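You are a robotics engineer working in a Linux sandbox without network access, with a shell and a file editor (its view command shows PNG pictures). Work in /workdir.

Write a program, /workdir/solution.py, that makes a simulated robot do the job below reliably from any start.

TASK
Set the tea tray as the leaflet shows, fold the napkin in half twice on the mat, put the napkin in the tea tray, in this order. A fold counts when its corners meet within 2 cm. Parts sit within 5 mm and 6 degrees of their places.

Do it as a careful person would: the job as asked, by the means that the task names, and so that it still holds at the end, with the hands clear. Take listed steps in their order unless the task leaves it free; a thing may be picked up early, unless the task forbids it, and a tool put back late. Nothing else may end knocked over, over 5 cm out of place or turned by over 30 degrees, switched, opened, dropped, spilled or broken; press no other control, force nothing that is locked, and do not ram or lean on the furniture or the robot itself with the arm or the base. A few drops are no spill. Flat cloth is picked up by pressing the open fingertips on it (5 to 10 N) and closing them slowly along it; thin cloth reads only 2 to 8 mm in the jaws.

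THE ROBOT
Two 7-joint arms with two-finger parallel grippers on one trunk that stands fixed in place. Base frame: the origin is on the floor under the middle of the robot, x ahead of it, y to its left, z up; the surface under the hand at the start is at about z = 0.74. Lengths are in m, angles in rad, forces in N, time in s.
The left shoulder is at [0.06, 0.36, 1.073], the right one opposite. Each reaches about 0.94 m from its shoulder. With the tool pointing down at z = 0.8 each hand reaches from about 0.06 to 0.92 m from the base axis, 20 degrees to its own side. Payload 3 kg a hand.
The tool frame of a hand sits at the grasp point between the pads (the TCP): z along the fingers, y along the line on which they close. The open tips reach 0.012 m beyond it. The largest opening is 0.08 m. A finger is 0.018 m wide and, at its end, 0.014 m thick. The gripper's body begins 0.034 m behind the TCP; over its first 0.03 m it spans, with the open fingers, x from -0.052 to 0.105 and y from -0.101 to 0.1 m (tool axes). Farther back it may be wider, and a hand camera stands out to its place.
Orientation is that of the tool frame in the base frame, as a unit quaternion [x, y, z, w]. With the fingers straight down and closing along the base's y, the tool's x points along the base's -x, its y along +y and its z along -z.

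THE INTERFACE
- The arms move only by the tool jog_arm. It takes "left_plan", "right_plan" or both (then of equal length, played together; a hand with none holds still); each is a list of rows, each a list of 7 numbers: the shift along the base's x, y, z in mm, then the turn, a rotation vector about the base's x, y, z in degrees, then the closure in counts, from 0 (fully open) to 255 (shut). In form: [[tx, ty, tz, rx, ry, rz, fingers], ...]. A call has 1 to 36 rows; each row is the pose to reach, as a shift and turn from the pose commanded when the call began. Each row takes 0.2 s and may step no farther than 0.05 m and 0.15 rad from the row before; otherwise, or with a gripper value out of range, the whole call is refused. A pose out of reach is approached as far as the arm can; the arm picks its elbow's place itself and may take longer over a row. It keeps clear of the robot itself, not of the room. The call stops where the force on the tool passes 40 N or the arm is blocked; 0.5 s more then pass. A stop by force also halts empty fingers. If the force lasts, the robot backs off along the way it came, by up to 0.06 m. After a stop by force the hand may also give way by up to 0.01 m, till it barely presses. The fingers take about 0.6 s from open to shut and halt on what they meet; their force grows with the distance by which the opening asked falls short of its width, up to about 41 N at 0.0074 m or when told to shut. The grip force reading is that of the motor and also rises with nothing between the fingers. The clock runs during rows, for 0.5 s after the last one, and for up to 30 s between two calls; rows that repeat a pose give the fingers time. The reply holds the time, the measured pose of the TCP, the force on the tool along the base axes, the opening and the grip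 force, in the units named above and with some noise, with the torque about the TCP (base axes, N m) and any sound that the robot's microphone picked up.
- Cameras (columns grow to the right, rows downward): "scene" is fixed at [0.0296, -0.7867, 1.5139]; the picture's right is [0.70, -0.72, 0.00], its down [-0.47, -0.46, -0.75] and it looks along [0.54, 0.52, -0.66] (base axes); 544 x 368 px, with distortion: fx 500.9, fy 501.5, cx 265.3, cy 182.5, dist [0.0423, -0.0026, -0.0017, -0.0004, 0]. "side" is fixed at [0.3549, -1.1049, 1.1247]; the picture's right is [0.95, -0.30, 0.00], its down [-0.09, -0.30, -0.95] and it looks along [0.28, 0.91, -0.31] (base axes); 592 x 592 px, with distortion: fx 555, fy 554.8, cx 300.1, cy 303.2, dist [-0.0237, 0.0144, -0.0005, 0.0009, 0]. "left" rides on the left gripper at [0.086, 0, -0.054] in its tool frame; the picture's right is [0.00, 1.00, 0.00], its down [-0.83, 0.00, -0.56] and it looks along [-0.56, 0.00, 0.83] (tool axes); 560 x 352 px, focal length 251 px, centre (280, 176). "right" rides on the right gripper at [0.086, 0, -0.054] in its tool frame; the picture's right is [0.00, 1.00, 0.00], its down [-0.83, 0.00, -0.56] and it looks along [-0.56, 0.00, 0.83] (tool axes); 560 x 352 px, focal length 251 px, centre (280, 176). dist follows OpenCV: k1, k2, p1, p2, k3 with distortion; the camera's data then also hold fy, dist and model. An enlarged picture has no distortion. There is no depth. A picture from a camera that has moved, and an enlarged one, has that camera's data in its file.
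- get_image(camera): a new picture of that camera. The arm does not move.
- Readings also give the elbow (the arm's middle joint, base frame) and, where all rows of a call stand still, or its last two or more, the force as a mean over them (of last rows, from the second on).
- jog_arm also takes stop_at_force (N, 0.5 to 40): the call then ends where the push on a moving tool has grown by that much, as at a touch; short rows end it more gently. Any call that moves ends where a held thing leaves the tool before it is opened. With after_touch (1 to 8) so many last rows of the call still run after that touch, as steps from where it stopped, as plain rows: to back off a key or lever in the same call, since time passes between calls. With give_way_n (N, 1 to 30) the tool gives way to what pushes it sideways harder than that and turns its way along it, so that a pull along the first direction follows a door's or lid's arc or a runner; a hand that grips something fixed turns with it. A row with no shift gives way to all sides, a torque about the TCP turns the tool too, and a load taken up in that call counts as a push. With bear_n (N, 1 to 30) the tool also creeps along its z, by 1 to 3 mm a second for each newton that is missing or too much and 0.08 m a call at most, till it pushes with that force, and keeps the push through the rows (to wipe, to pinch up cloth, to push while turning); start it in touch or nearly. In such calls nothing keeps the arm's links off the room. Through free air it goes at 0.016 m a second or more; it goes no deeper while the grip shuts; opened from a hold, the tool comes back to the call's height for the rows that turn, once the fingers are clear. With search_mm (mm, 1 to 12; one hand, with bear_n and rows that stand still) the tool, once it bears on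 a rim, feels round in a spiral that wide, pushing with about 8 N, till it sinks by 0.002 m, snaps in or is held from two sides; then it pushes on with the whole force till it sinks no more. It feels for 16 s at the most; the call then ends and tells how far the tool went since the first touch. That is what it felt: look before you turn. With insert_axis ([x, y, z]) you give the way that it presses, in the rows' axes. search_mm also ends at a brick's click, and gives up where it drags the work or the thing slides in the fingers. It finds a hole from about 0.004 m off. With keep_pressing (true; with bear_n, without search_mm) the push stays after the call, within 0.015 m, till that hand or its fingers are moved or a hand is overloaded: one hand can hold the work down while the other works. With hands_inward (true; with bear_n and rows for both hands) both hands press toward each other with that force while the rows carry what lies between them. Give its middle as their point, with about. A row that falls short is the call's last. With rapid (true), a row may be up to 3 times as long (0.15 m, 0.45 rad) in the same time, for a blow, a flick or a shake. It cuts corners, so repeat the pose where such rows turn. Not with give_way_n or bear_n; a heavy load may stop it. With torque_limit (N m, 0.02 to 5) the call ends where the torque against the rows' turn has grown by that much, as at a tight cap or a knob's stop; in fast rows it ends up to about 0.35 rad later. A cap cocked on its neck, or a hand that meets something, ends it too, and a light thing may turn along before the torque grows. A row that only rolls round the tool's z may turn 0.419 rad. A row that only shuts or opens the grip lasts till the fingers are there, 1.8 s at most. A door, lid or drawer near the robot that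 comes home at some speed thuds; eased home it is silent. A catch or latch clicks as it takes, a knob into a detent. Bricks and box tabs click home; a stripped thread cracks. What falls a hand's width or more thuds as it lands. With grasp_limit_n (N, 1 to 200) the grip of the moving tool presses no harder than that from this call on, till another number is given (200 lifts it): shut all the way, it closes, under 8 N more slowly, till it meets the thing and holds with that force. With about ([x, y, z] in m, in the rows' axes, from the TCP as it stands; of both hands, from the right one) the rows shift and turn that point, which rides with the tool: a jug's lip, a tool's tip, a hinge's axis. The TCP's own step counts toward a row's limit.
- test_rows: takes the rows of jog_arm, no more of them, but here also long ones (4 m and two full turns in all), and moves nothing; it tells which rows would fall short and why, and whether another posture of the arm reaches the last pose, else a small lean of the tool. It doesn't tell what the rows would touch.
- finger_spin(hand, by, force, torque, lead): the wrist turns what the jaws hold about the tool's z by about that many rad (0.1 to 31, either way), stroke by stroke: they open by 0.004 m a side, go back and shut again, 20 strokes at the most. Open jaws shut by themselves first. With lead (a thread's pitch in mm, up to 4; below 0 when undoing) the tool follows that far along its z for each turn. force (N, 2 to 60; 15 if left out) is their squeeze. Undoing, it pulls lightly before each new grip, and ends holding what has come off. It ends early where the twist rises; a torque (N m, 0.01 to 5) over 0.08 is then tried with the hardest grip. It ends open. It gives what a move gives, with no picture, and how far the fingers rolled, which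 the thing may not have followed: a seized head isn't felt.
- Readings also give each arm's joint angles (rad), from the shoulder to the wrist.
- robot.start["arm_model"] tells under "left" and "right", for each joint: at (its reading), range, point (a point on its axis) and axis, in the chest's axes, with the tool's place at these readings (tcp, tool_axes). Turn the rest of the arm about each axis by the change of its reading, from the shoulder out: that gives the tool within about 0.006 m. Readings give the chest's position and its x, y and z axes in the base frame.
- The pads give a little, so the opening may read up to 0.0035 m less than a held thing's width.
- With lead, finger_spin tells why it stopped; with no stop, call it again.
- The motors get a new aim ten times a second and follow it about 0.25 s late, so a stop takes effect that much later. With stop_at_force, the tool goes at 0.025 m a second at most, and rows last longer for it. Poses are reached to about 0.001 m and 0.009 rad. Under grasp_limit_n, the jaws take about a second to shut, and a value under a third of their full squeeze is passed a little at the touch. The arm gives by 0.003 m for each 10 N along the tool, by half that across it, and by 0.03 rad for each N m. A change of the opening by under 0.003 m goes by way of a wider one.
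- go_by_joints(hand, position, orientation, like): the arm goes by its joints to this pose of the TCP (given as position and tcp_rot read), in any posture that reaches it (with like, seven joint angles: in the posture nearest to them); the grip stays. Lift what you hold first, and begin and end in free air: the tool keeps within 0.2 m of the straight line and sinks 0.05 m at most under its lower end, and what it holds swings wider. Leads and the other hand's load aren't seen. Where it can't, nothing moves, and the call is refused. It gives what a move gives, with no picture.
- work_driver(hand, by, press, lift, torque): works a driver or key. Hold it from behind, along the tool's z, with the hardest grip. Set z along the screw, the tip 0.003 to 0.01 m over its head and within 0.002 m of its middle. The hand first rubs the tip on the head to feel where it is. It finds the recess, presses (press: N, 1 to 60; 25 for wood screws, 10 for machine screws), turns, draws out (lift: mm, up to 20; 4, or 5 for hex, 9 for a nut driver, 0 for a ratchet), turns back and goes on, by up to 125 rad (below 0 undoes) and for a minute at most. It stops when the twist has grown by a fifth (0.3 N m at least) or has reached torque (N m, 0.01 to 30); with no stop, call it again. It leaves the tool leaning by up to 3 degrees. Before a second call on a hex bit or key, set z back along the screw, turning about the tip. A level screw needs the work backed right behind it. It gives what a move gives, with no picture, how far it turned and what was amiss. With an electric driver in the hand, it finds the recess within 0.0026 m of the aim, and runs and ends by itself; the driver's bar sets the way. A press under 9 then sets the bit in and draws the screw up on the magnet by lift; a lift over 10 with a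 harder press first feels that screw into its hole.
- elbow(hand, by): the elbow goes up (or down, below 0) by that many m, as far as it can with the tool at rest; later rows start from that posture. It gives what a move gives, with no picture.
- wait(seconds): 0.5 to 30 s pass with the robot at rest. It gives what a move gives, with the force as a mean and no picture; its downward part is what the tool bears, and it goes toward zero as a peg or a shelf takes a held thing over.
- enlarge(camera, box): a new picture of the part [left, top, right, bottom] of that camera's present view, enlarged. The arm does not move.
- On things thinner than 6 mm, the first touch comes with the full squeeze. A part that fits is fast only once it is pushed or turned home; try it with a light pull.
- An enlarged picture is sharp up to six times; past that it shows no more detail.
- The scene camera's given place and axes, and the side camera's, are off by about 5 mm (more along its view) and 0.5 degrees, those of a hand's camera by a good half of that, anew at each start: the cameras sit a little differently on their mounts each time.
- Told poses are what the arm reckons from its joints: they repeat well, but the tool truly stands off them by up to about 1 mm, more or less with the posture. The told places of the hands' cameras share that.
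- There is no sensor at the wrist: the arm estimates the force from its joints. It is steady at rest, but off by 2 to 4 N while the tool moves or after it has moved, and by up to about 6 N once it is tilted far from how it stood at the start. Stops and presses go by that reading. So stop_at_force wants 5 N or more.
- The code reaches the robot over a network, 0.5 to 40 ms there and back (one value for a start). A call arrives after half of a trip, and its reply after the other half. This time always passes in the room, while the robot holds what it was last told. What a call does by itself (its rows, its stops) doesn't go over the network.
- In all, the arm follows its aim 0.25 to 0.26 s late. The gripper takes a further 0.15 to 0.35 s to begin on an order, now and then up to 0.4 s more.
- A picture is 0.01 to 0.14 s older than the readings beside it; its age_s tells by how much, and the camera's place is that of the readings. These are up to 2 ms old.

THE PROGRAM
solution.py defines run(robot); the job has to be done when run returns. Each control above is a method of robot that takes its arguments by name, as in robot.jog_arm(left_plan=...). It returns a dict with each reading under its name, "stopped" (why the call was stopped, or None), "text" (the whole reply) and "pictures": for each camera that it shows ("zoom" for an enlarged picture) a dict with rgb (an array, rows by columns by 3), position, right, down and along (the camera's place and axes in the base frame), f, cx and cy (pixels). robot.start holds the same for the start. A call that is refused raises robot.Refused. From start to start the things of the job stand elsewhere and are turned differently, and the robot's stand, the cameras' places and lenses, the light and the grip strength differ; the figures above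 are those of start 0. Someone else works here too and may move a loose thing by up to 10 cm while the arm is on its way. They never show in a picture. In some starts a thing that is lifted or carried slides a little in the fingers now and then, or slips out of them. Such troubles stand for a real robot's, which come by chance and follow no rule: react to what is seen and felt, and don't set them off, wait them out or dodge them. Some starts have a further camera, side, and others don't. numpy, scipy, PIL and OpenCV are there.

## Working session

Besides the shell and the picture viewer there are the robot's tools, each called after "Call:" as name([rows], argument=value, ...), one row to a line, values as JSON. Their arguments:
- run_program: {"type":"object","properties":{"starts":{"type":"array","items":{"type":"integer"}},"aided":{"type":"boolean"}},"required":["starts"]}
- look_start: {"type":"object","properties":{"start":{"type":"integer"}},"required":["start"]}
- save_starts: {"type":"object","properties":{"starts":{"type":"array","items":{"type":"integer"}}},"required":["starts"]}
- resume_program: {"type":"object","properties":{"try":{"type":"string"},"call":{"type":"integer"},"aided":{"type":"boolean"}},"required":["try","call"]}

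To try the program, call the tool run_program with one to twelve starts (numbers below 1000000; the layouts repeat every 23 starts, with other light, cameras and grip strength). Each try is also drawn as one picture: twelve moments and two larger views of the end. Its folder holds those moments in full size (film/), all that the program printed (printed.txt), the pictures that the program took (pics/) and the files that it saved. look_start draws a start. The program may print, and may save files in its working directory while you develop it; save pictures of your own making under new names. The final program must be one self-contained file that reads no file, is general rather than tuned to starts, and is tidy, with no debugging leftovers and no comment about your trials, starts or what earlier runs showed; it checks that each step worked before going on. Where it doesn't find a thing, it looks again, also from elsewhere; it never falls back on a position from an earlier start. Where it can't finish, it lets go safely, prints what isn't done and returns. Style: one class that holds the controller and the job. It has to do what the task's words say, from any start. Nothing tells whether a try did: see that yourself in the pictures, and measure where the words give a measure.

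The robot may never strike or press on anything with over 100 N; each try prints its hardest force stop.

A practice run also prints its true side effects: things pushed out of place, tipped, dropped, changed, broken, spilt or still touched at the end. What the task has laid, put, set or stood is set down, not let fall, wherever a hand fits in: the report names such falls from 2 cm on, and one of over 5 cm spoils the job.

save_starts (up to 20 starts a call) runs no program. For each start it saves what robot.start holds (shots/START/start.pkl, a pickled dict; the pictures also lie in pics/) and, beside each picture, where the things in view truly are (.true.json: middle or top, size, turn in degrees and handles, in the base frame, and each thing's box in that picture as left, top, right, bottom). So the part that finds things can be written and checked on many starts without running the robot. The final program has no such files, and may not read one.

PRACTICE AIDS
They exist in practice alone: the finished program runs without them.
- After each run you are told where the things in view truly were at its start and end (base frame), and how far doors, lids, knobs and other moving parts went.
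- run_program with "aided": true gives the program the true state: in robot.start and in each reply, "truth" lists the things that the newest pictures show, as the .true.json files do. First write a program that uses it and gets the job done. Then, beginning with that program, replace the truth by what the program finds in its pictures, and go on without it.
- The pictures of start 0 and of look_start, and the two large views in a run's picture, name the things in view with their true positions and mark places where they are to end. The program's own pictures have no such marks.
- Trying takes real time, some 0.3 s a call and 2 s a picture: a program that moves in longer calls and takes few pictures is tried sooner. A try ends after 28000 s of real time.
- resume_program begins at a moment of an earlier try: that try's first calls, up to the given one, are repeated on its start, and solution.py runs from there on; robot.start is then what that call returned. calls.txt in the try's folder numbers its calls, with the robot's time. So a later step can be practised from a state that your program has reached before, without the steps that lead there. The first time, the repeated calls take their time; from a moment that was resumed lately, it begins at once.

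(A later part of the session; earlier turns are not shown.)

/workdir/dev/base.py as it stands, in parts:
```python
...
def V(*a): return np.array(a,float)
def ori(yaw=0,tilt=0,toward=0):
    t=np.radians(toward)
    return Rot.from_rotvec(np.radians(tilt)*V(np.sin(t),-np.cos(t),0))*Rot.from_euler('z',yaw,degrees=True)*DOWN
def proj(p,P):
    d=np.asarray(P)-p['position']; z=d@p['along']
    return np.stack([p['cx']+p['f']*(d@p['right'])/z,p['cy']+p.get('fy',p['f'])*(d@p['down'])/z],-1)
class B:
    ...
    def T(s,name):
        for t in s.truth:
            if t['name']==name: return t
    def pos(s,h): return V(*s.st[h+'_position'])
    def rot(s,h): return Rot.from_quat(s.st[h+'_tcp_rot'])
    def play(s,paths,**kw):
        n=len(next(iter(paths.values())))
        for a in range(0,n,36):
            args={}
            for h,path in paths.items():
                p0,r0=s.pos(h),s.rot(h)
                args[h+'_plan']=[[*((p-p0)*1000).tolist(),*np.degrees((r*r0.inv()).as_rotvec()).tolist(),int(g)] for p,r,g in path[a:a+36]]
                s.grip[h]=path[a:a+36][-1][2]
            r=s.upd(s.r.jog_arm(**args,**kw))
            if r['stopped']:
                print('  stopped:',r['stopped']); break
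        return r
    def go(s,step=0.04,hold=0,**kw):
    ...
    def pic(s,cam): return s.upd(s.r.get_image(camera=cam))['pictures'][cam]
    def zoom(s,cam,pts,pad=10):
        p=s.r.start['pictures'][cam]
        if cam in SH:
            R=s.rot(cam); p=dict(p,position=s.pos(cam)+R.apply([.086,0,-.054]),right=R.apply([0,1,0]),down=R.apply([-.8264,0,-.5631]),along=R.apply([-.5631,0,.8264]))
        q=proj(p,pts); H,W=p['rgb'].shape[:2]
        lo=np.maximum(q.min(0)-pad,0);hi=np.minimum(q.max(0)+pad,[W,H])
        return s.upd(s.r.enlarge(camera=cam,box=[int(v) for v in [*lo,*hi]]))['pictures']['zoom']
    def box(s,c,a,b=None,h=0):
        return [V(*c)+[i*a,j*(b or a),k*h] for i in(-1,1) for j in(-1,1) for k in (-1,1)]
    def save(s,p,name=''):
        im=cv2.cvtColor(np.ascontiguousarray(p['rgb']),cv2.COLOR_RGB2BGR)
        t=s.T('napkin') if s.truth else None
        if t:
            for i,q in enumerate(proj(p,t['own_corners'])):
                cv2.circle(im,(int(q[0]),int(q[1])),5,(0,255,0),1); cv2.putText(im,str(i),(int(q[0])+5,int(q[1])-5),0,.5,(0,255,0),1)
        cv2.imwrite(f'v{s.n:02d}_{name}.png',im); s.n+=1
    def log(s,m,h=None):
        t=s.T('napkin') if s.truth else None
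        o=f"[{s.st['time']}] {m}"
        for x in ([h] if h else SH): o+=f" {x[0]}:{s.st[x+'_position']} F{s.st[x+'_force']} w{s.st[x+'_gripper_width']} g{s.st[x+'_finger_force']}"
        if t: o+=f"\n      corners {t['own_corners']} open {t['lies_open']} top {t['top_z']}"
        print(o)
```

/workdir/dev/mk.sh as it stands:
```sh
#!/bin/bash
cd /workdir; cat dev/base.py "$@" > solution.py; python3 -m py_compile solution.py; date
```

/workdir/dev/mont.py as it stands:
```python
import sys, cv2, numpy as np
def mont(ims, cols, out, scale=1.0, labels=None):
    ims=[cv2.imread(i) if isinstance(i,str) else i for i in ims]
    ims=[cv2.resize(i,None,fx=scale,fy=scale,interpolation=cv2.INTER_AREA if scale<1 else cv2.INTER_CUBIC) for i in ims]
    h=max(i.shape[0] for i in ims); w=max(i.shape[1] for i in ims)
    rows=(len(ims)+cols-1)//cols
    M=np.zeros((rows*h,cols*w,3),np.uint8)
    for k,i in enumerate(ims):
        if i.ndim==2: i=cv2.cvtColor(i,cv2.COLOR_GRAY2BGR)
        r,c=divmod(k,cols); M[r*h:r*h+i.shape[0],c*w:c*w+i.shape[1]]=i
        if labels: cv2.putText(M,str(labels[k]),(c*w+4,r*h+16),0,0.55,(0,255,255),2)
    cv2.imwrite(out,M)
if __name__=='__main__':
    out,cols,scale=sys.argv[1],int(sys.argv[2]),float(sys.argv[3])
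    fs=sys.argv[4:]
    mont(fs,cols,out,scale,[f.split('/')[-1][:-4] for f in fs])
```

Call:
run_program(starts=[0], aided=true)

```text
start 0: the program ran to its end; ended at 22 s after 10 calls; force stops 0; side effects: tray napkin is still touched; picture: runs/005_start0/film.png
truly, at the start (base frame, m): tea tray middle [0.597, -0.429, 0.751], turned 28.0 degrees; tea caddy middle [0.768, 0.355, 0.776], turned -107.0 degrees; sugar tin middle [0.587, 0.372, 0.767], turned 173.0 degrees; milk powder tin middle [0.488, 0.379, 0.765], turned 177.0 degrees; enamel cup middle [0.672, 0.409, 0.771], turned 69.0 degrees; napkin middle [0.58, 0.03, 0.762], its own corners [[0.534, 0.124, 0.744], [0.552, 0.016, 0.744], [0.627, 0.014, 0.773], [0.614, 0.112, 0.747]], 24% lying open; mat top [0.57, 0.045, 0.743], turned -90.0 degrees; tea tray top [0.564, -0.446, 0.746], turned 28.0 degrees; tea tray leaflet middle [0.925, -0.056, 0.873], turned -87.0 degrees
truly, at the end (base frame, m): tea tray middle [0.597, -0.429, 0.751], turned 28.0 degrees; tea caddy middle [0.768, 0.355, 0.776], turned -107.0 degrees; sugar tin middle [0.587, 0.372, 0.767], turned 173.0 degrees; milk powder tin middle [0.488, 0.379, 0.765], turned 177.0 degrees; enamel cup middle [0.672, 0.409, 0.771], turned 69.0 degrees; napkin middle [0.577, 0.035, 1.102], its own corners [[0.57, 0.083, 1.017], [0.544, 0.035, 1.005], [0.632, 0.042, 0.995], [0.592, 0.062, 1.072]], 14% lying open; mat top [0.57, 0.045, 0.743], turned -90.0 degrees; tea tray top [0.564, -0.446, 0.746], turned 28.0 degrees
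[5.1] above l:[0.5813, 0.0293, 0.8508] F[-1.4, 1.3, 2.6] w0.049 g0.1
      corners [[0.534, 0.124, 0.744], [0.552, 0.016, 0.744], [0.627, 0.014, 0.773], [0.614, 0.112, 0.747]] open 0.24 top 0.818
  stopped: stopped in row 11 (left hand): the force on the tool changed by as much as was asked; the commanded pose now lies on the row's line, as far along as the tool got
[9.7] down l:[0.5803, 0.0304, 0.7582] F[0.4, 1.7, 3.2] w0.049 g0.0
      corners [[0.536, 0.124, 0.745], [0.551, 0.015, 0.743], [0.629, 0.014, 0.771], [0.615, 0.114, 0.745]] open 0.24 top 0.797
[17.8] closed l:[0.5802, 0.0307, 0.759] F[1.2, 2.7, 3.9] w0.0068 g5.1
      corners [[0.536, 0.124, 0.746], [0.551, 0.015, 0.743], [0.632, 0.024, 0.78], [0.605, 0.105, 0.747]] open 0.22 top 0.799
[21.5] up l:[0.5798, 0.03, 1.1485] F[-1.7, 0.8, 1.5] w0.0032 g41.2 r:[0.5501, -0.33, 1.0002] F[-0.6, 2.8, -0.8] w0.0799 g0.0
      corners [[0.57, 0.082, 1.017], [0.543, 0.035, 1.005], [0.63, 0.044, 0.995], [0.592, 0.063, 1.071]] open 0.14 top 1.18
[21.5] up l:[0.5798, 0.03, 1.1485] F[-1.7, 0.8, 1.5] w0.0032 g41.2 r:[0.5501, -0.33, 1.0002] F[-0.6, 2.8, -0.8] w0.0799 g0.0
      corners [[0.57, 0.082, 1.017], [0.545, 0.035, 1.005], [0.632, 0.042, 0.995], [0.592, 0.063, 1.072]] open 0.14 top 1.181
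```

```bash
cd /workdir; d=$(ls -d runs/* | tail -1); ls $d; cat $d/printed.txt; python3 dev/mont.py dev/a.png 3 1 $d/v*.png
```

```text
calls.txt
film
film.png
pics
printed.txt
solution.py
v00_top.png
v01_grip.png
v02_hang.png
v03_hang.png
v04_hang.png
[5.1] above l:[0.5813, 0.0293, 0.8508] F[-1.4, 1.3, 2.6] w0.049 g0.1
      corners [[0.534, 0.124, 0.744], [0.552, 0.016, 0.744], [0.627, 0.014, 0.773], [0.614, 0.112, 0.747]] open 0.24 top 0.818
  stopped: stopped in row 11 (left hand): the force on the tool changed by as much as was asked; the commanded pose now lies on the row's line, as far along as the tool got
[9.7] down l:[0.5803, 0.0304, 0.7582] F[0.4, 1.7, 3.2] w0.049 g0.0
      corners [[0.536, 0.124, 0.745], [0.551, 0.015, 0.743], [0.629, 0.014, 0.771], [0.615, 0.114, 0.745]] open 0.24 top 0.797
[17.8] closed l:[0.5802, 0.0307, 0.759] F[1.2, 2.7, 3.9] w0.0068 g5.1
      corners [[0.536, 0.124, 0.746], [0.551, 0.015, 0.743], [0.632, 0.024, 0.78], [0.605, 0.105, 0.747]] open 0.22 top 0.799
[21.5] up l:[0.5798, 0.03, 1.1485] F[-1.7, 0.8, 1.5] w0.0032 g41.2 r:[0.5501, -0.33, 1.0002] F[-0.6, 2.8, -0.8] w0.0799 g0.0
      corners [[0.57, 0.082, 1.017], [0.543, 0.035, 1.005], [0.63, 0.044, 0.995], [0.592, 0.063, 1.071]] open 0.14 top 1.18
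[21.5] up l:[0.5798, 0.03, 1.1485] F[-1.7, 0.8, 1.5] w0.0032 g41.2 r:[0.5501, -0.33, 1.0002] F[-0.6, 2.8, -0.8] w0.0799 g0.0
      corners [[0.57, 0.082, 1.017], [0.545, 0.035, 1.005], [0.632, 0.042, 0.995], [0.592, 0.063, 1.072]] open 0.14 top 1.181
```

View /workdir/dev/a.png

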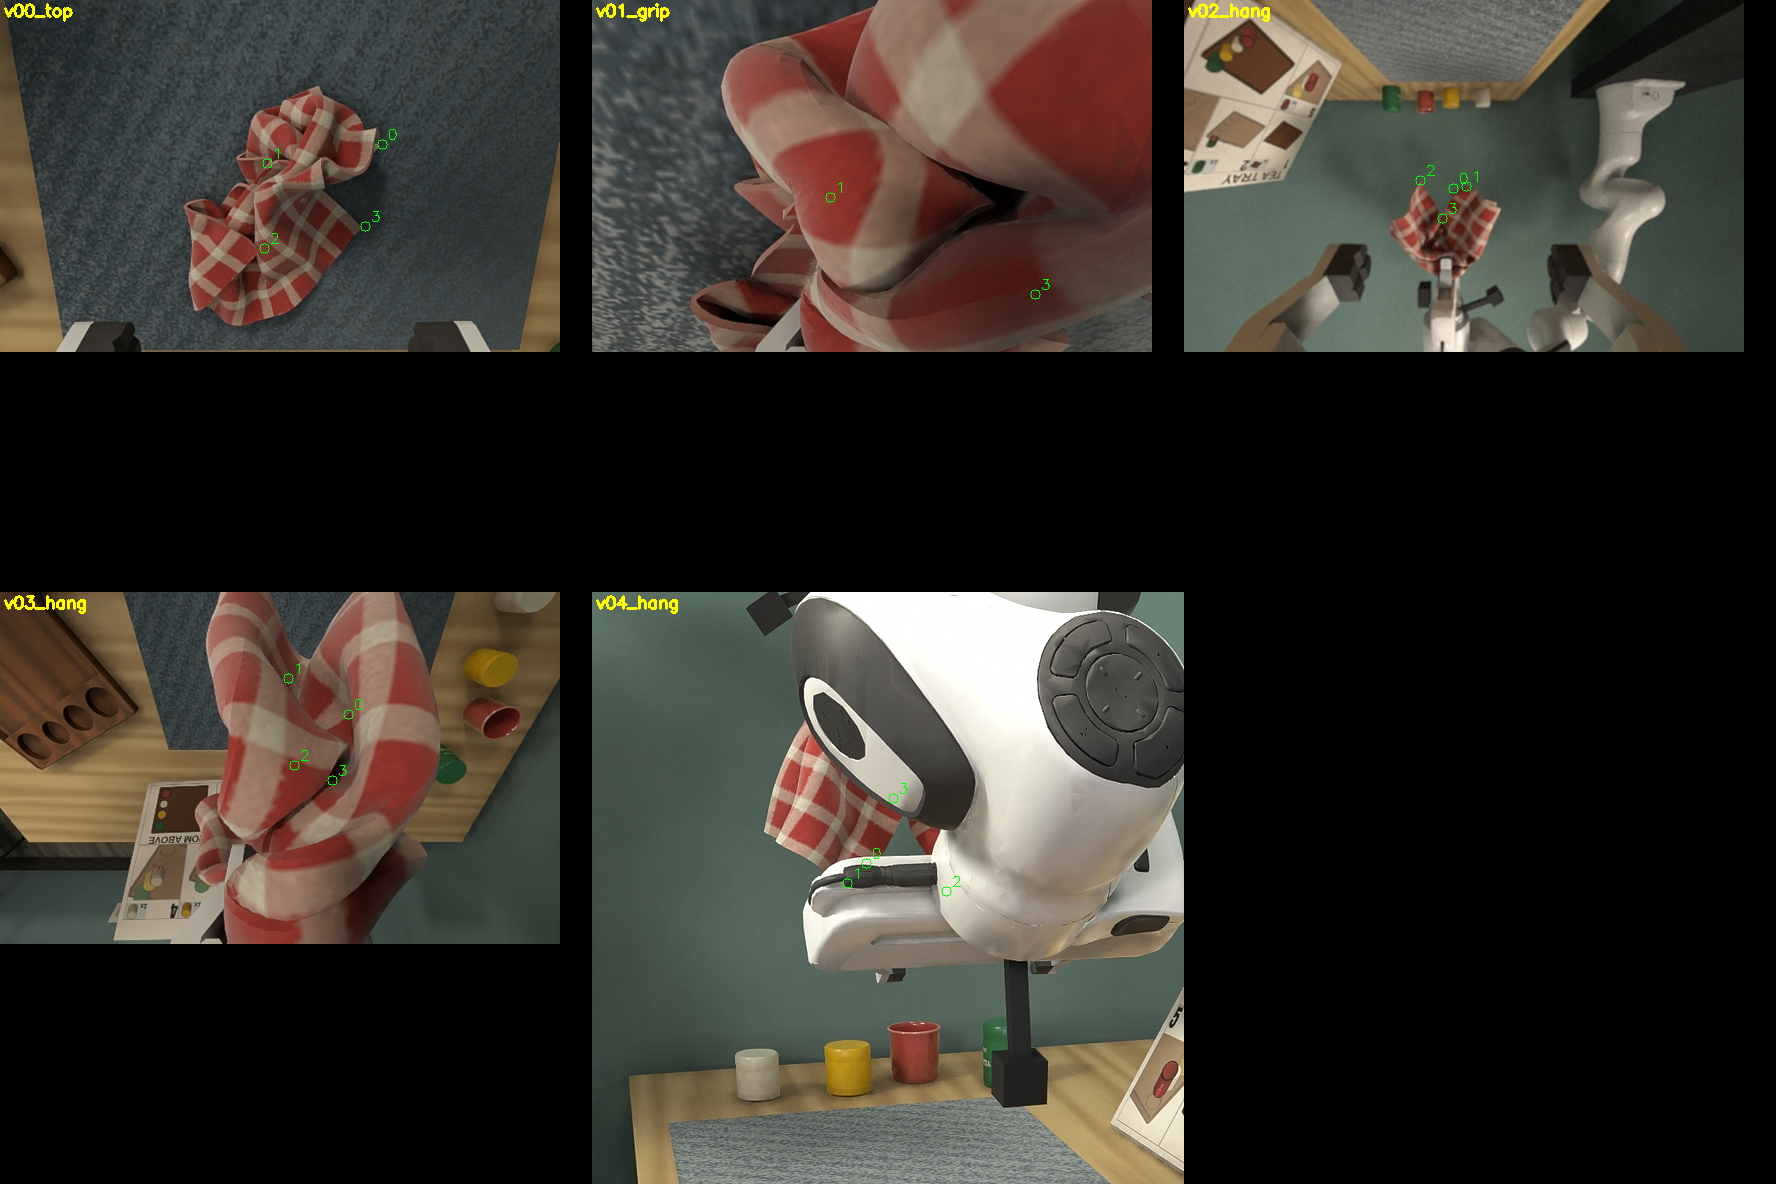

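```bash
cd /workdir; cat >> dev/base.py <<'E'
    def pinch(s,h,p,R,width=40,force=6):
        g=int(255*(1-width/80))
        s.go(**{h:[((p[0],p[1],.84),R,g),((p[0],p[1],.765),)]})
        s.go(**{h:[((p[0],p[1],.745),)]},step=.005,stop_at_force=force)
        s.log('down',h)
        P,Q=s.pos(h),s.rot(h)
        s.play({h:[(P,Q,min(255,g+(255-g)*(i+1)/6)) for i in range(9)]},bear_n=force)
        s.log('pinched',h)
E
cat > dev/e2.py <<'E'
def run(robot):
    s=B(robot)
    n=s.T('napkin'); c=V(*n['centre']); C=np.array(n['own_corners']); m=V(*s.T('mat')['top']) if s.T('mat') else c
    s.go(left=[((c[0]+.05,c[1],1.05),ori(0,-30,0))],right=[((.55,-.38,1.1),)])
    s.save(s.zoom('left',s.box(c,.15)),'top')
    s.go(left=[((.55,.3,.95),ori(-90))],right=[((.55,-.25,.95),ori(90))])
    for h,i,y in(('left',3,-90),('right',2,90)):
        d=c[:2]-C[i,:2]; d/=np.linalg.norm(d)
        s.pinch(h,C[i,:2]+d*.02,ori(y),width=30)
        s.save(s.pic(h),'grip')
    a,b=s.pos('left'),s.pos('right')
    s.go(left=[((a[0],a[1],.85),),((m[0]+.05,m[1]+.115,1.12),)],right=[((b[0],b[1],.85),),((m[0]+.05,m[1]-.115,1.12),)],step=.03)
    s.log('up')
    s.save(s.zoom('scene',s.box([m[0],m[1],.95],.15,.2,.2)),'hang')
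    s.go(left=[((m[0]+.05,m[1]+.13,1.12),)],right=[((m[0]+.05,m[1]-.13,1.12),)],step=.005)
    s.log('wide')
    s.save(s.zoom('scene',s.box([m[0],m[1],.95],.15,.2,.2)),'hang')
    s.go(left=[((m[0]+.15,m[1]+.13,1.08),),((m[0]+.15,m[1]+.13,1.0),),((m[0]-.14,m[1]+.13,.77),)],right=[((m[0]+.15,m[1]-.13,1.08),),((m[0]+.15,m[1]-.13,1.0),),((m[0]-.14,m[1]-.13,.77),)],step=.02)
    s.log('laid')
    s.save(s.zoom('scene',s.box(m,.2,.25)),'laid')
    a,b=s.pos('left'),s.pos('right')
    s.go(left=[(a,None,150)],right=[(b,None,150)])
    s.go(left=[(a+[0,0,.2],),((m[0]+.05,m[1],1.05),ori(0,-30,0),0)],right=[(b+[0,0,.2],),((.55,-.38,1.1),)])
    s.save(s.zoom('left',s.box(m,.18)),'top')
    s.log('end')
E
dev/mk.sh dev/e2.py
cat > dev/show.sh <<'E'
#!/bin/bash
# show.sh cols scale glob : montage of last batch
cd /workdir; n=$(ls runs | tail -1 | cut -d_ -f1); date
python3 - "$@" <<P
import sys,glob; sys.path.insert(0,'dev')
from mont import *
fs=[f for d in sorted(glob.glob('runs/${n}_*'),key=lambda d:int(d.split('start')[1])) for f in sorted(sum([glob.glob(d+'/'+g) for g in sys.argv[3:]],[]))]
ims=[cv2.imread(f) for f in fs]
ims=[cv2.resize(i,None,fx=min(560/i.shape[1],372/i.shape[0]),fy=min(560/i.shape[1],372/i.shape[0]),interpolation=cv2.INTER_AREA) for i in ims]
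mont(ims,int(sys.argv[1]),'dev/a.png',float(sys.argv[2]),[f.split('start')[1][:-4] for f in fs])
P
E
chmod +x dev/show.sh
```

```text
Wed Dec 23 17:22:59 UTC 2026
```

Call:
run_program(starts=[9,12], aided=true)

```text
start 9: the program ran to its end; ended at 38 s after 20 calls; force stops 0; side effects: none; picture: runs/006_start9/film.png
truly, at the start (base frame, m): tea tray middle [0.512, -0.371, 0.751], turned -162.0 degrees; tea caddy middle [0.826, 0.295, 0.776], turned -46.0 degrees; sugar tin middle [0.432, 0.463, 0.767], turned 3.0 degrees; milk powder tin middle [0.66, 0.414, 0.765], turned -51.0 degrees; enamel cup middle [0.539, 0.498, 0.771], turned 101.0 degrees; napkin middle [0.502, 0.113, 0.76], its own corners [[0.448, 0.207, 0.744], [0.479, 0.094, 0.744], [0.543, -0.033, 0.744], [0.547, 0.193, 0.744]], 31% lying open; mat top [0.52, 0.095, 0.743], turned -90.0 degrees; tea tray top [0.548, -0.36, 0.746], turned -162.0 degrees; tea tray leaflet middle [0.849, -0.033, 0.873], turned -99.0 degrees
truly, at the end (base frame, m): tea tray middle [0.512, -0.371, 0.751], turned -162.0 degrees; tea caddy middle [0.826, 0.295, 0.776], turned -46.0 degrees; sugar tin middle [0.432, 0.463, 0.767], turned 3.0 degrees; milk powder tin middle [0.66, 0.414, 0.765], turned -51.0 degrees; enamel cup middle [0.539, 0.498, 0.771], turned 101.0 degrees; napkin middle [0.558, 0.019, 0.756], its own corners [[0.523, 0.117, 0.744], [0.587, -0.04, 0.744], [0.362, -0.046, 0.753], [0.678, -0.07, 0.744]], 36% lying open; mat top [0.52, 0.095, 0.743], turned -90.0 degrees; tea tray top [0.548, -0.36, 0.746], turned -162.0 degrees; tea tray leaflet middle [0.849, -0.033, 0.873], turned -99.0 degrees
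  stopped: stopped in row 4 (left hand): the force on the tool changed by as much as was asked; the commanded pose now lies on the row's line, as far along as the tool got
[8.4] down l:[0.5377, 0.175, 0.7568] F[4.0, -0.3, 1.1] w0.0301 g0.9
      corners [[0.447, 0.207, 0.744], [0.479, 0.094, 0.744], [0.543, -0.033, 0.744], [0.55, 0.199, 0.744]] open 0.31 top 0.802
[13.9] pinched l:[0.5373, 0.1753, 0.7566] F[-0.5, 0.3, 7.3] w0.0 g15.2
      corners [[0.447, 0.207, 0.744], [0.479, 0.094, 0.744], [0.543, -0.033, 0.744], [0.54, 0.2, 0.744]] open 0.3 top 0.802
  stopped: stopped in row 4 (right hand): the force on the tool changed by as much as was asked; the commanded pose now lies on the row's line, as far along as the tool got
[17.8] down r:[0.5384, -0.0136, 0.7566] F[-0.5, -0.8, 0.9] w0.0299 g0.1
      corners [[0.447, 0.207, 0.744], [0.479, 0.094, 0.744], [0.543, -0.033, 0.743], [0.54, 0.2, 0.744]] open 0.31 top 0.801
[21.3] pinched r:[0.5386, -0.0136, 0.7565] F[-0.5, -1.5, 7.1] w0.0019 g22.5
      corners [[0.447, 0.207, 0.744], [0.479, 0.094, 0.744], [0.539, -0.035, 0.743], [0.54, 0.2, 0.744]] open 0.29 top 0.801
[24.6] up l:[0.57, 0.2102, 1.1197] F[-0.3, -1.3, -0.2] w0.0 g15.7 r:[0.5694, -0.0206, 1.1178] F[-0.9, 1.2, 1.1] w0.0019 g22.1
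      corners [[0.541, 0.127, 0.744], [0.587, -0.054, 0.854], [0.57, -0.042, 1.105], [0.603, -0.061, 0.813]] open 0.11 top 1.117
[25.8] wide l:[0.5707, 0.2251, 1.1199] F[0.9, -0.2, -0.9] w0.0 g15.4 r:[0.5698, -0.0345, 1.1192] F[0.0, 1.1, -0.6] w0.0019 g22.3
      corners [[0.544, 0.125, 0.744], [0.583, -0.077, 0.858], [0.57, -0.055, 1.106], [0.6, -0.081, 0.816]] open 0.11 top 1.118
[32.4] laid l:[0.3789, 0.2247, 0.7698] F[2.5, 1.4, 0.1] w0.0 g15.6 r:[0.3805, -0.0353, 0.7698] F[-0.9, 1.3, 0.8] w0.0019 g22.7
      corners [[0.523, 0.117, 0.744], [0.587, -0.04, 0.744], [0.381, -0.056, 0.757], [0.678, -0.07, 0.744]] open 0.35 top 0.792
[38.1] end l:[0.5698, 0.0957, 1.0505] F[0.7, 1.1, -1.0] w0.08 g0.1 r:[0.5497, -0.3796, 1.1002] F[-1.1, 0.6, 0.2] w0.033 g0.0
      corners [[0.523, 0.117, 0.744], [0.587, -0.04, 0.744], [0.362, -0.046, 0.753], [0.678, -0.07, 0.744]] open 0.36 top 0.791

start 12: the program ran to its end; ended at 36 s after 20 calls; force stops 0; side effects: none; picture: runs/006_start12/film.png
truly, at the start (base frame, m): tea tray middle [0.538, -0.429, 0.751], turned 173.0 degrees; tea caddy middle [0.767, 0.29, 0.776], turned -11.0 degrees; sugar tin middle [0.332, 0.351, 0.767], turned 143.0 degrees; milk powder tin middle [0.381, 0.45, 0.765], turned 150.0 degrees; enamel cup middle [0.498, 0.413, 0.771], turned -53.0 degrees; napkin middle [0.47, -0.009, 0.762], its own corners [[0.446, 0.087, 0.744], [0.443, -0.019, 0.744], [0.497, -0.168, 0.744], [0.514, 0.058, 0.744]], 28% lying open; mat top [0.47, 0.045, 0.743], turned -90.0 degrees; tea tray top [0.576, -0.434, 0.746], turned 173.0 degrees; tea tray leaflet middle [0.805, -0.039, 0.873], turned -92.0 degrees
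truly, at the end (base frame, m): tea tray middle [0.538, -0.429, 0.751], turned 173.0 degrees; tea caddy middle [0.767, 0.29, 0.776], turned -11.0 degrees; sugar tin middle [0.332, 0.351, 0.767], turned 143.0 degrees; milk powder tin middle [0.381, 0.45, 0.765], turned 150.0 degrees; enamel cup middle [0.498, 0.413, 0.771], turned -53.0 degrees; napkin middle [0.514, -0.061, 0.758], its own corners [[0.549, 0.036, 0.744], [0.546, -0.1, 0.744], [0.308, -0.077, 0.772], [0.599, -0.08, 0.746]], 31% lying open; mat top [0.47, 0.045, 0.743], turned -90.0 degrees; tea tray top [0.576, -0.434, 0.746], turned 173.0 degrees; tea tray leaflet middle [0.805, -0.039, 0.873], turned -92.0 degrees
  stopped: stopped in row 4 (left hand): the force on the tool changed by as much as was asked; the commanded pose now lies on the row's line, as far along as the tool got
[9.1] down l:[0.5038, 0.0411, 0.7564] F[2.5, 0.8, -1.1] w0.0297 g0.2
      corners [[0.446, 0.087, 0.744], [0.443, -0.019, 0.744], [0.497, -0.168, 0.744], [0.514, 0.058, 0.743]] open 0.28 top 0.804
[13.6] pinched l:[0.5041, 0.0409, 0.7562] F[-0.1, -1.4, 5.5] w0.0 g33.5
      corners [[0.447, 0.087, 0.744], [0.443, -0.019, 0.744], [0.497, -0.168, 0.744], [0.504, 0.058, 0.743]] open 0.28 top 0.801
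  stopped: stopped in row 4 (right hand): the force on the tool changed by as much as was asked; the commanded pose now lies on the row's line, as far along as the tool got
[16.9] down r:[0.494, -0.148, 0.7566] F[0.9, 1.0, 0.2] w0.0301 g0.0
      corners [[0.447, 0.087, 0.744], [0.443, -0.019, 0.744], [0.495, -0.169, 0.744], [0.503, 0.058, 0.743]] open 0.29 top 0.802
[19.4] pinched r:[0.4948, -0.1476, 0.7566] F[1.7, 1.0, 6.3] w0.0016 g44.0
      corners [[0.447, 0.087, 0.744], [0.443, -0.019, 0.743], [0.496, -0.17, 0.743], [0.503, 0.058, 0.743]] open 0.28 top 0.802
[22.8] up l:[0.5197, 0.1598, 1.1195] F[1.0, 1.8, -2.3] w0.0 g33.6 r:[0.5191, -0.0707, 1.1168] F[0.9, 2.9, -1.0] w0.0016 g44.1
      corners [[0.518, 0.059, 0.744], [0.499, -0.105, 0.834], [0.522, -0.088, 1.093], [0.554, -0.084, 0.806]] open 0.12 top 1.117
[24.3] wide l:[0.5205, 0.1746, 1.1203] F[1.0, -1.7, -2.4] w0.0 g34.4 r:[0.5204, -0.0848, 1.1202] F[-2.6, 2.8, -1.4] w0.0016 g43.3
      corners [[0.543, 0.046, 0.744], [0.485, -0.127, 0.84], [0.523, -0.102, 1.096], [0.54, -0.068, 0.808]] open 0.13 top 1.12
[30.9] laid l:[0.33, 0.1759, 0.7703] F[2.1, -0.1, -2.4] w0.0 g34.4 r:[0.3292, -0.0851, 0.7691] F[1.3, 2.5, 2.1] w0.0016 g44.4
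      corners [[0.55, 0.036, 0.744], [0.546, -0.1, 0.744], [0.334, -0.101, 0.745], [0.6, -0.079, 0.746]] open 0.3 top 0.804
[36.4] end l:[0.5196, 0.0449, 1.0496] F[-0.5, 1.3, -2.3] w0.0797 g0.0 r:[0.5508, -0.38, 1.1005] F[-1.3, 3.3, -2.2] w0.0326 g0.0
      corners [[0.549, 0.036, 0.744], [0.546, -0.1, 0.744], [0.308, -0.077, 0.772], [0.599, -0.08, 0.746]] open 0.31 top 0.803
```

```bash
cd /workdir; dev/show.sh 4 0.8 'v*.png'
```

```text
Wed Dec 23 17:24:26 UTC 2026
```

View /workdir/dev/a.png

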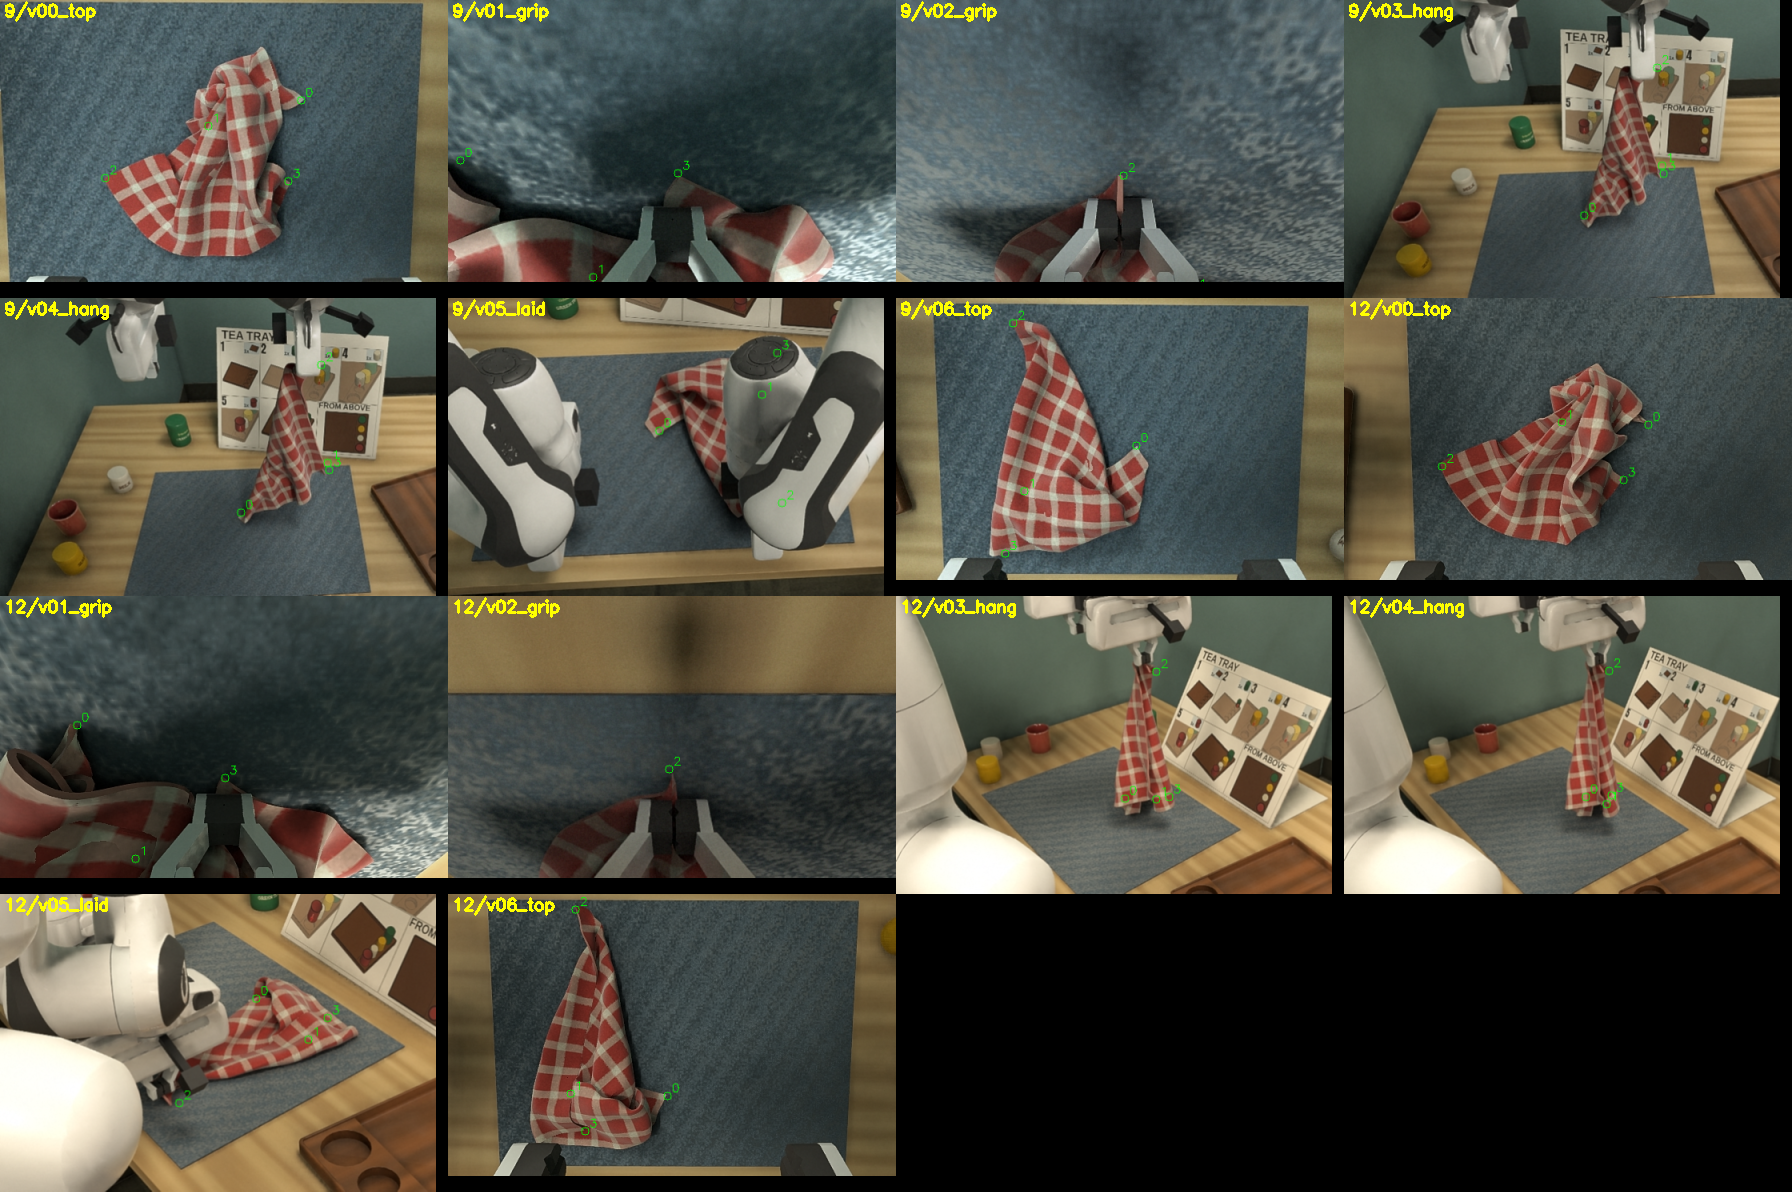

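```bash
cd /workdir; python3 - <<'E'
s=open('dev/base.py').read()
s=s.replace("print('  stopped:',r['stopped']); break","s.out('  stopped: '+r['stopped'][:90]); break").replace("        print(o)\n","        s.out(o)\n    def out(s,*o):\n        open('log.txt','a').write(' '.join(map(str,o))+'\\n')\n")
s=s.replace("cv2.imwrite(f'v{s.n:02d}_{name}.png',im); s.n+=1","cv2.imwrite(f'v{s.n:02d}_{name}.png',im); import pickle; pickle.dump((p,s.truth,{k:v for k,v in s.st.items() if k not in('pictures',)}),open(f'v{s.n:02d}_{name}.pkl','wb')); s.n+=1")
s+='''    def rect(s,p,c,half,z=.744,res=.001):
        xs=c[0]+half[0]-np.arange(int(2*half[0]/res))*res; ys=c[1]+half[1]-np.arange(int(2*half[1]/res))*res
        X,Y=np.meshgrid(xs,ys,indexing='ij'); q=proj(p,np.stack([X,Y,X*0+z],-1)).astype(np.float32)-.5
        return cv2.remap(np.ascontiguousarray(p['rgb']),q[...,0],q[...,1],cv2.INTER_LINEAR),X,Y
    def exposed(s,p,c):
        im,X,Y=s.rect(p,c,(.035,.035)); im=im.astype(float)
        m=(im[...,0]>im[...,2]*1.08+2); d=np.hypot(X-c[0],Y-c[1])<.035
        f=m[d].mean(); v=V((X-c[0])[m&d].mean(),(Y-c[1])[m&d].mean()) if f else V(1,0)
        return f,np.degrees(np.arctan2(v[1],v[0]))
'''
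open('dev/base.py','w').write(s)
E
cat > dev/e3.py <<'E'
def wrap(a,c,per=360): return (a-c+per/2)%per-per/2+c
def run(robot):
    s=B(robot)
    n=s.T('napkin'); c=V(*n['centre']); C=np.array(n['own_corners']); m=V(*s.T('mat')['top']) if s.T('mat') else V(c[0],.07,.743)
    view=((m[0]-.02,m[1]-.06,1.05),ori(0,-20,0))
    s.go(right=[view+(0,)],left=[((.5,.42,1.1),)])
    p=s.zoom('right',s.box(m,.18,.25)); s.save(p,'top')
    ex=[s.exposed(p,k) for k in C]; s.out(ex)
    i=min(range(4),key=lambda i:abs(ex[i][0]-.25)+(C[i,2]>.75))
    a=ex[i][1]; d=V(np.cos(np.radians(a)),np.sin(np.radians(a)))
    s.go(right=[((.5,-.35,1.1),ori(0))])
    yaw=wrap(a,-70,180)
    s.go(left=[((C[i,0],C[i,1],.95),ori(yaw))])
    s.pinch('left',C[i,:2]+d*.025,ori(yaw),width=30)
    for k,y in enumerate((-90,-180,0,-135)):
        P=s.pos('left')
        s.go(left=[((P[0],P[1],.9),),((m[0],m[1]-.0,1.2),ori(y))],right=[((.5,-.35,1.1),ori(0))]*2,step=.03)
        s.log('up','left')
        s.go(left=[((m[0],m[1]-.12,1.2),)],step=.02,hold=3)
        s.go(left=[((m[0],m[1]-.12,1.14),),((m[0],m[1]+.08,.9),),((m[0],m[1]+.26,.78),)],step=.02)
        s.go(right=[((m[0]-.02,m[1]-.1,1.05),ori(0,-20,0))])
        p=s.zoom('right',s.box(m,.18,.25)); s.save(p,'lay')
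        s.log('laid','left')
        C=np.array(s.T('napkin')['own_corners']); ex=[s.exposed(p,k) for k in C]; s.out(i,ex)
        s.go(right=[((.5,-.35,1.1),ori(0))])
E
dev/mk.sh dev/e3.py
```

```text
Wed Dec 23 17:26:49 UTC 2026
```

Call:
run_program(starts=[6,9,11,12,15], aided=true)

```text
start 6: the program ran to its end; ended at 100 s after 31 calls; force stops 0; side effects: tray napkin is still touched; picture: runs/007_start6/film.png
truly, at the start (base frame, m): tea tray middle [0.548, -0.343, 0.751], turned 167.0 degrees; tea caddy middle [0.825, 0.315, 0.776], turned -155.0 degrees; sugar tin middle [0.588, 0.524, 0.767], turned 85.0 degrees; milk powder tin middle [0.702, 0.391, 0.765], turned -50.0 degrees; enamel cup middle [0.485, 0.487, 0.771], turned 0.0 degrees; napkin middle [0.524, 0.078, 0.761], its own corners [[0.434, 0.126, 0.744], [0.495, 0.047, 0.743], [0.635, -0.031, 0.744], [0.529, 0.152, 0.744]], 30% lying open; mat top [0.52, 0.095, 0.743], turned -90.0 degrees; tea tray top [0.586, -0.351, 0.746], turned 167.0 degrees; tea tray leaflet middle [0.858, -0.032, 0.873], turned -93.0 degrees
truly, at the end (base frame, m): tea tray middle [0.548, -0.343, 0.751], turned 167.0 degrees; tea caddy middle [0.825, 0.315, 0.776], turned -155.0 degrees; sugar tin middle [0.588, 0.524, 0.767], turned 85.0 degrees; milk powder tin middle [0.702, 0.391, 0.765], turned -50.0 degrees; enamel cup middle [0.485, 0.487, 0.771], turned 0.0 degrees; napkin middle [0.513, 0.182, 0.755], its own corners [[0.503, 0.259, 0.744], [0.476, 0.035, 0.747], [0.56, 0.034, 0.756], [0.462, 0.165, 0.743]], 33% lying open; mat top [0.52, 0.095, 0.743], turned -90.0 degrees; tea tray top [0.586, -0.351, 0.746], turned 167.0 degrees

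start 9: the program ran to its end; ended at 95 s after 31 calls; force stops 0; side effects: tray napkin is still touched; picture: runs/007_start9/film.png
truly, at the start (base frame, m): tea tray middle [0.512, -0.371, 0.751], turned -162.0 degrees; tea caddy middle [0.826, 0.295, 0.776], turned -46.0 degrees; sugar tin middle [0.432, 0.463, 0.767], turned 3.0 degrees; milk powder tin middle [0.66, 0.414, 0.765], turned -51.0 degrees; enamel cup middle [0.539, 0.498, 0.771], turned 101.0 degrees; napkin middle [0.502, 0.113, 0.76], its own corners [[0.448, 0.207, 0.744], [0.479, 0.094, 0.744], [0.543, -0.033, 0.744], [0.547, 0.193, 0.744]], 31% lying open; mat top [0.52, 0.095, 0.743], turned -90.0 degrees; tea tray top [0.548, -0.36, 0.746], turned -162.0 degrees; tea tray leaflet middle [0.849, -0.033, 0.873], turned -99.0 degrees
truly, at the end (base frame, m): tea tray middle [0.512, -0.371, 0.751], turned -162.0 degrees; tea caddy middle [0.826, 0.295, 0.776], turned -46.0 degrees; sugar tin middle [0.432, 0.463, 0.767], turned 3.0 degrees; milk powder tin middle [0.66, 0.414, 0.765], turned -51.0 degrees; enamel cup middle [0.539, 0.498, 0.771], turned 101.0 degrees; napkin middle [0.543, 0.168, 0.756], its own corners [[0.543, -0.05, 0.744], [0.492, 0.165, 0.75], [0.503, 0.338, 0.777], [0.508, 0.116, 0.756]], 29% lying open; mat top [0.52, 0.095, 0.743], turned -90.0 degrees; tea tray top [0.548, -0.36, 0.746], turned -162.0 degrees

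start 11: the program ran to its end; ended at 88 s after 31 calls; force stops 0; side effects: none; picture: runs/007_start11/film.png
truly, at the start (base frame, m): tea tray middle [0.548, -0.404, 0.751], turned 172.0 degrees; tea caddy middle [0.77, 0.335, 0.776], turned -170.0 degrees; sugar tin middle [0.45, 0.493, 0.767], turned 98.0 degrees; milk powder tin middle [0.386, 0.396, 0.765], turned -17.0 degrees; enamel cup middle [0.546, 0.462, 0.771], turned 140.0 degrees; napkin middle [0.504, 0.121, 0.762], its own corners [[0.453, 0.215, 0.744], [0.474, 0.104, 0.744], [0.527, 0.075, 0.791], [0.548, 0.222, 0.744]], 27% lying open; mat top [0.52, 0.095, 0.743], turned -90.0 degrees; tea tray top [0.586, -0.41, 0.746], turned 172.0 degrees; tea tray leaflet middle [0.874, 0.035, 0.873], turned -88.0 degrees
truly, at the end (base frame, m): tea tray middle [0.548, -0.404, 0.751], turned 172.0 degrees; tea caddy middle [0.77, 0.335, 0.776], turned -170.0 degrees; sugar tin middle [0.45, 0.493, 0.767], turned 98.0 degrees; milk powder tin middle [0.386, 0.396, 0.765], turned -17.0 degrees; enamel cup middle [0.546, 0.462, 0.771], turned 140.0 degrees; napkin middle [0.505, 0.122, 0.762], its own corners [[0.453, 0.215, 0.744], [0.474, 0.104, 0.744], [0.538, 0.078, 0.791], [0.55, 0.227, 0.744]], 27% lying open; mat top [0.52, 0.095, 0.743], turned -90.0 degrees; tea tray top [0.586, -0.41, 0.746], turned 172.0 degrees

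start 12: the program ran to its end; ended at 84 s after 31 calls; force stops 0; side effects: tray napkin is still touched; picture: runs/007_start12/film.png
truly, at the start (base frame, m): tea tray middle [0.538, -0.429, 0.751], turned 173.0 degrees; tea caddy middle [0.767, 0.29, 0.776], turned -11.0 degrees; sugar tin middle [0.332, 0.351, 0.767], turned 143.0 degrees; milk powder tin middle [0.381, 0.45, 0.765], turned 150.0 degrees; enamel cup middle [0.498, 0.413, 0.771], turned -53.0 degrees; napkin middle [0.47, -0.009, 0.762], its own corners [[0.446, 0.087, 0.744], [0.443, -0.019, 0.744], [0.497, -0.168, 0.744], [0.514, 0.058, 0.744]], 28% lying open; mat top [0.47, 0.045, 0.743], turned -90.0 degrees; tea tray top [0.576, -0.434, 0.746], turned 173.0 degrees; tea tray leaflet middle [0.805, -0.039, 0.873], turned -92.0 degrees
truly, at the end (base frame, m): tea tray middle [0.538, -0.429, 0.751], turned 173.0 degrees; tea caddy middle [0.767, 0.29, 0.776], turned -11.0 degrees; sugar tin middle [0.332, 0.351, 0.767], turned 143.0 degrees; milk powder tin middle [0.381, 0.45, 0.765], turned 150.0 degrees; enamel cup middle [0.498, 0.413, 0.771], turned -53.0 degrees; napkin middle [0.455, 0.159, 0.769], its own corners [[0.524, 0.207, 0.766], [0.44, 0.041, 0.751], [0.391, -0.005, 0.75], [0.475, 0.142, 0.743]], 26% lying open; mat top [0.47, 0.045, 0.743], turned -90.0 degrees; tea tray top [0.576, -0.434, 0.746], turned 173.0 degrees; tea tray leaflet middle [0.805, -0.039, 0.873], turned -92.0 degrees

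start 15: the program ran to its end; ended at 93 s after 31 calls; force stops 0; side effects: tray napkin is still touched; picture: runs/007_start15/film.png
truly, at the start (base frame, m): tea tray middle [0.613, -0.407, 0.751], turned 161.0 degrees; tea caddy middle [0.832, 0.212, 0.776], turned 48.0 degrees; sugar tin middle [0.476, 0.47, 0.767], turned 87.0 degrees; milk powder tin middle [0.41, 0.349, 0.765], turned -97.0 degrees; enamel cup middle [0.493, 0.38, 0.771], turned -169.0 degrees; napkin middle [0.537, 0.023, 0.762], its own corners [[0.48, 0.088, 0.744], [0.494, -0.015, 0.744], [0.633, -0.075, 0.744], [0.542, 0.106, 0.744]], 30% lying open; mat top [0.57, 0.045, 0.743], turned -90.0 degrees; tea tray top [0.649, -0.419, 0.746], turned 161.0 degrees; tea tray leaflet middle [0.912, -0.065, 0.873], turned -90.0 degrees
truly, at the end (base frame, m): tea tray middle [0.613, -0.407, 0.751], turned 161.0 degrees; tea caddy middle [0.832, 0.212, 0.776], turned 48.0 degrees; sugar tin middle [0.476, 0.47, 0.767], turned 87.0 degrees; milk powder tin middle [0.41, 0.349, 0.765], turned -97.0 degrees; enamel cup middle [0.493, 0.38, 0.771], turned -169.0 degrees; napkin middle [0.579, 0.081, 0.757], its own corners [[0.523, -0.073, 0.744], [0.558, 0.07, 0.744], [0.552, 0.244, 0.805], [0.577, 0.07, 0.748]], 33% lying open; mat top [0.57, 0.045, 0.743], turned -90.0 degrees; tea tray top [0.649, -0.419, 0.746], turned 161.0 degrees
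```

```bash
cd /workdir; dev/show.sh 5 0.68 'v*.png'; grep -A1 "up l" runs/007_*/log.txt | grep corners | cut -c1-170 | awk 'NR%4==1'
```

```text
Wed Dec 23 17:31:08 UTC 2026
runs/007_start11/log.txt-      corners [[0.453, 0.215, 0.744], [0.474, 0.104, 0.744], [0.538, 0.078, 0.791], [0.55, 0.227, 0.744]] open 0.27 top 0.806
runs/007_start12/log.txt-      corners [[0.529, 0.081, 1.116], [0.412, 0.025, 0.899], [0.48, -0.013, 0.84], [0.47, 0.064, 1.024]] open 0.12 top 1.2
runs/007_start15/log.txt-      corners [[0.643, 0.127, 0.772], [0.574, 0.022, 0.886], [0.57, 0.02, 1.191], [0.634, 0.032, 0.89]] open 0.12 top 1.192
runs/007_start6/log.txt-      corners [[0.519, 0.124, 1.093], [0.487, 0.01, 0.917], [0.53, -0.009, 0.867], [0.534, 0.095, 1.033]] open 0.12 top 1.207
runs/007_start9/log.txt-      corners [[0.559, 0.16, 0.756], [0.527, 0.072, 0.899], [0.519, 0.071, 1.192], [0.598, 0.114, 0.896]] open 0.1 top 1.192
```

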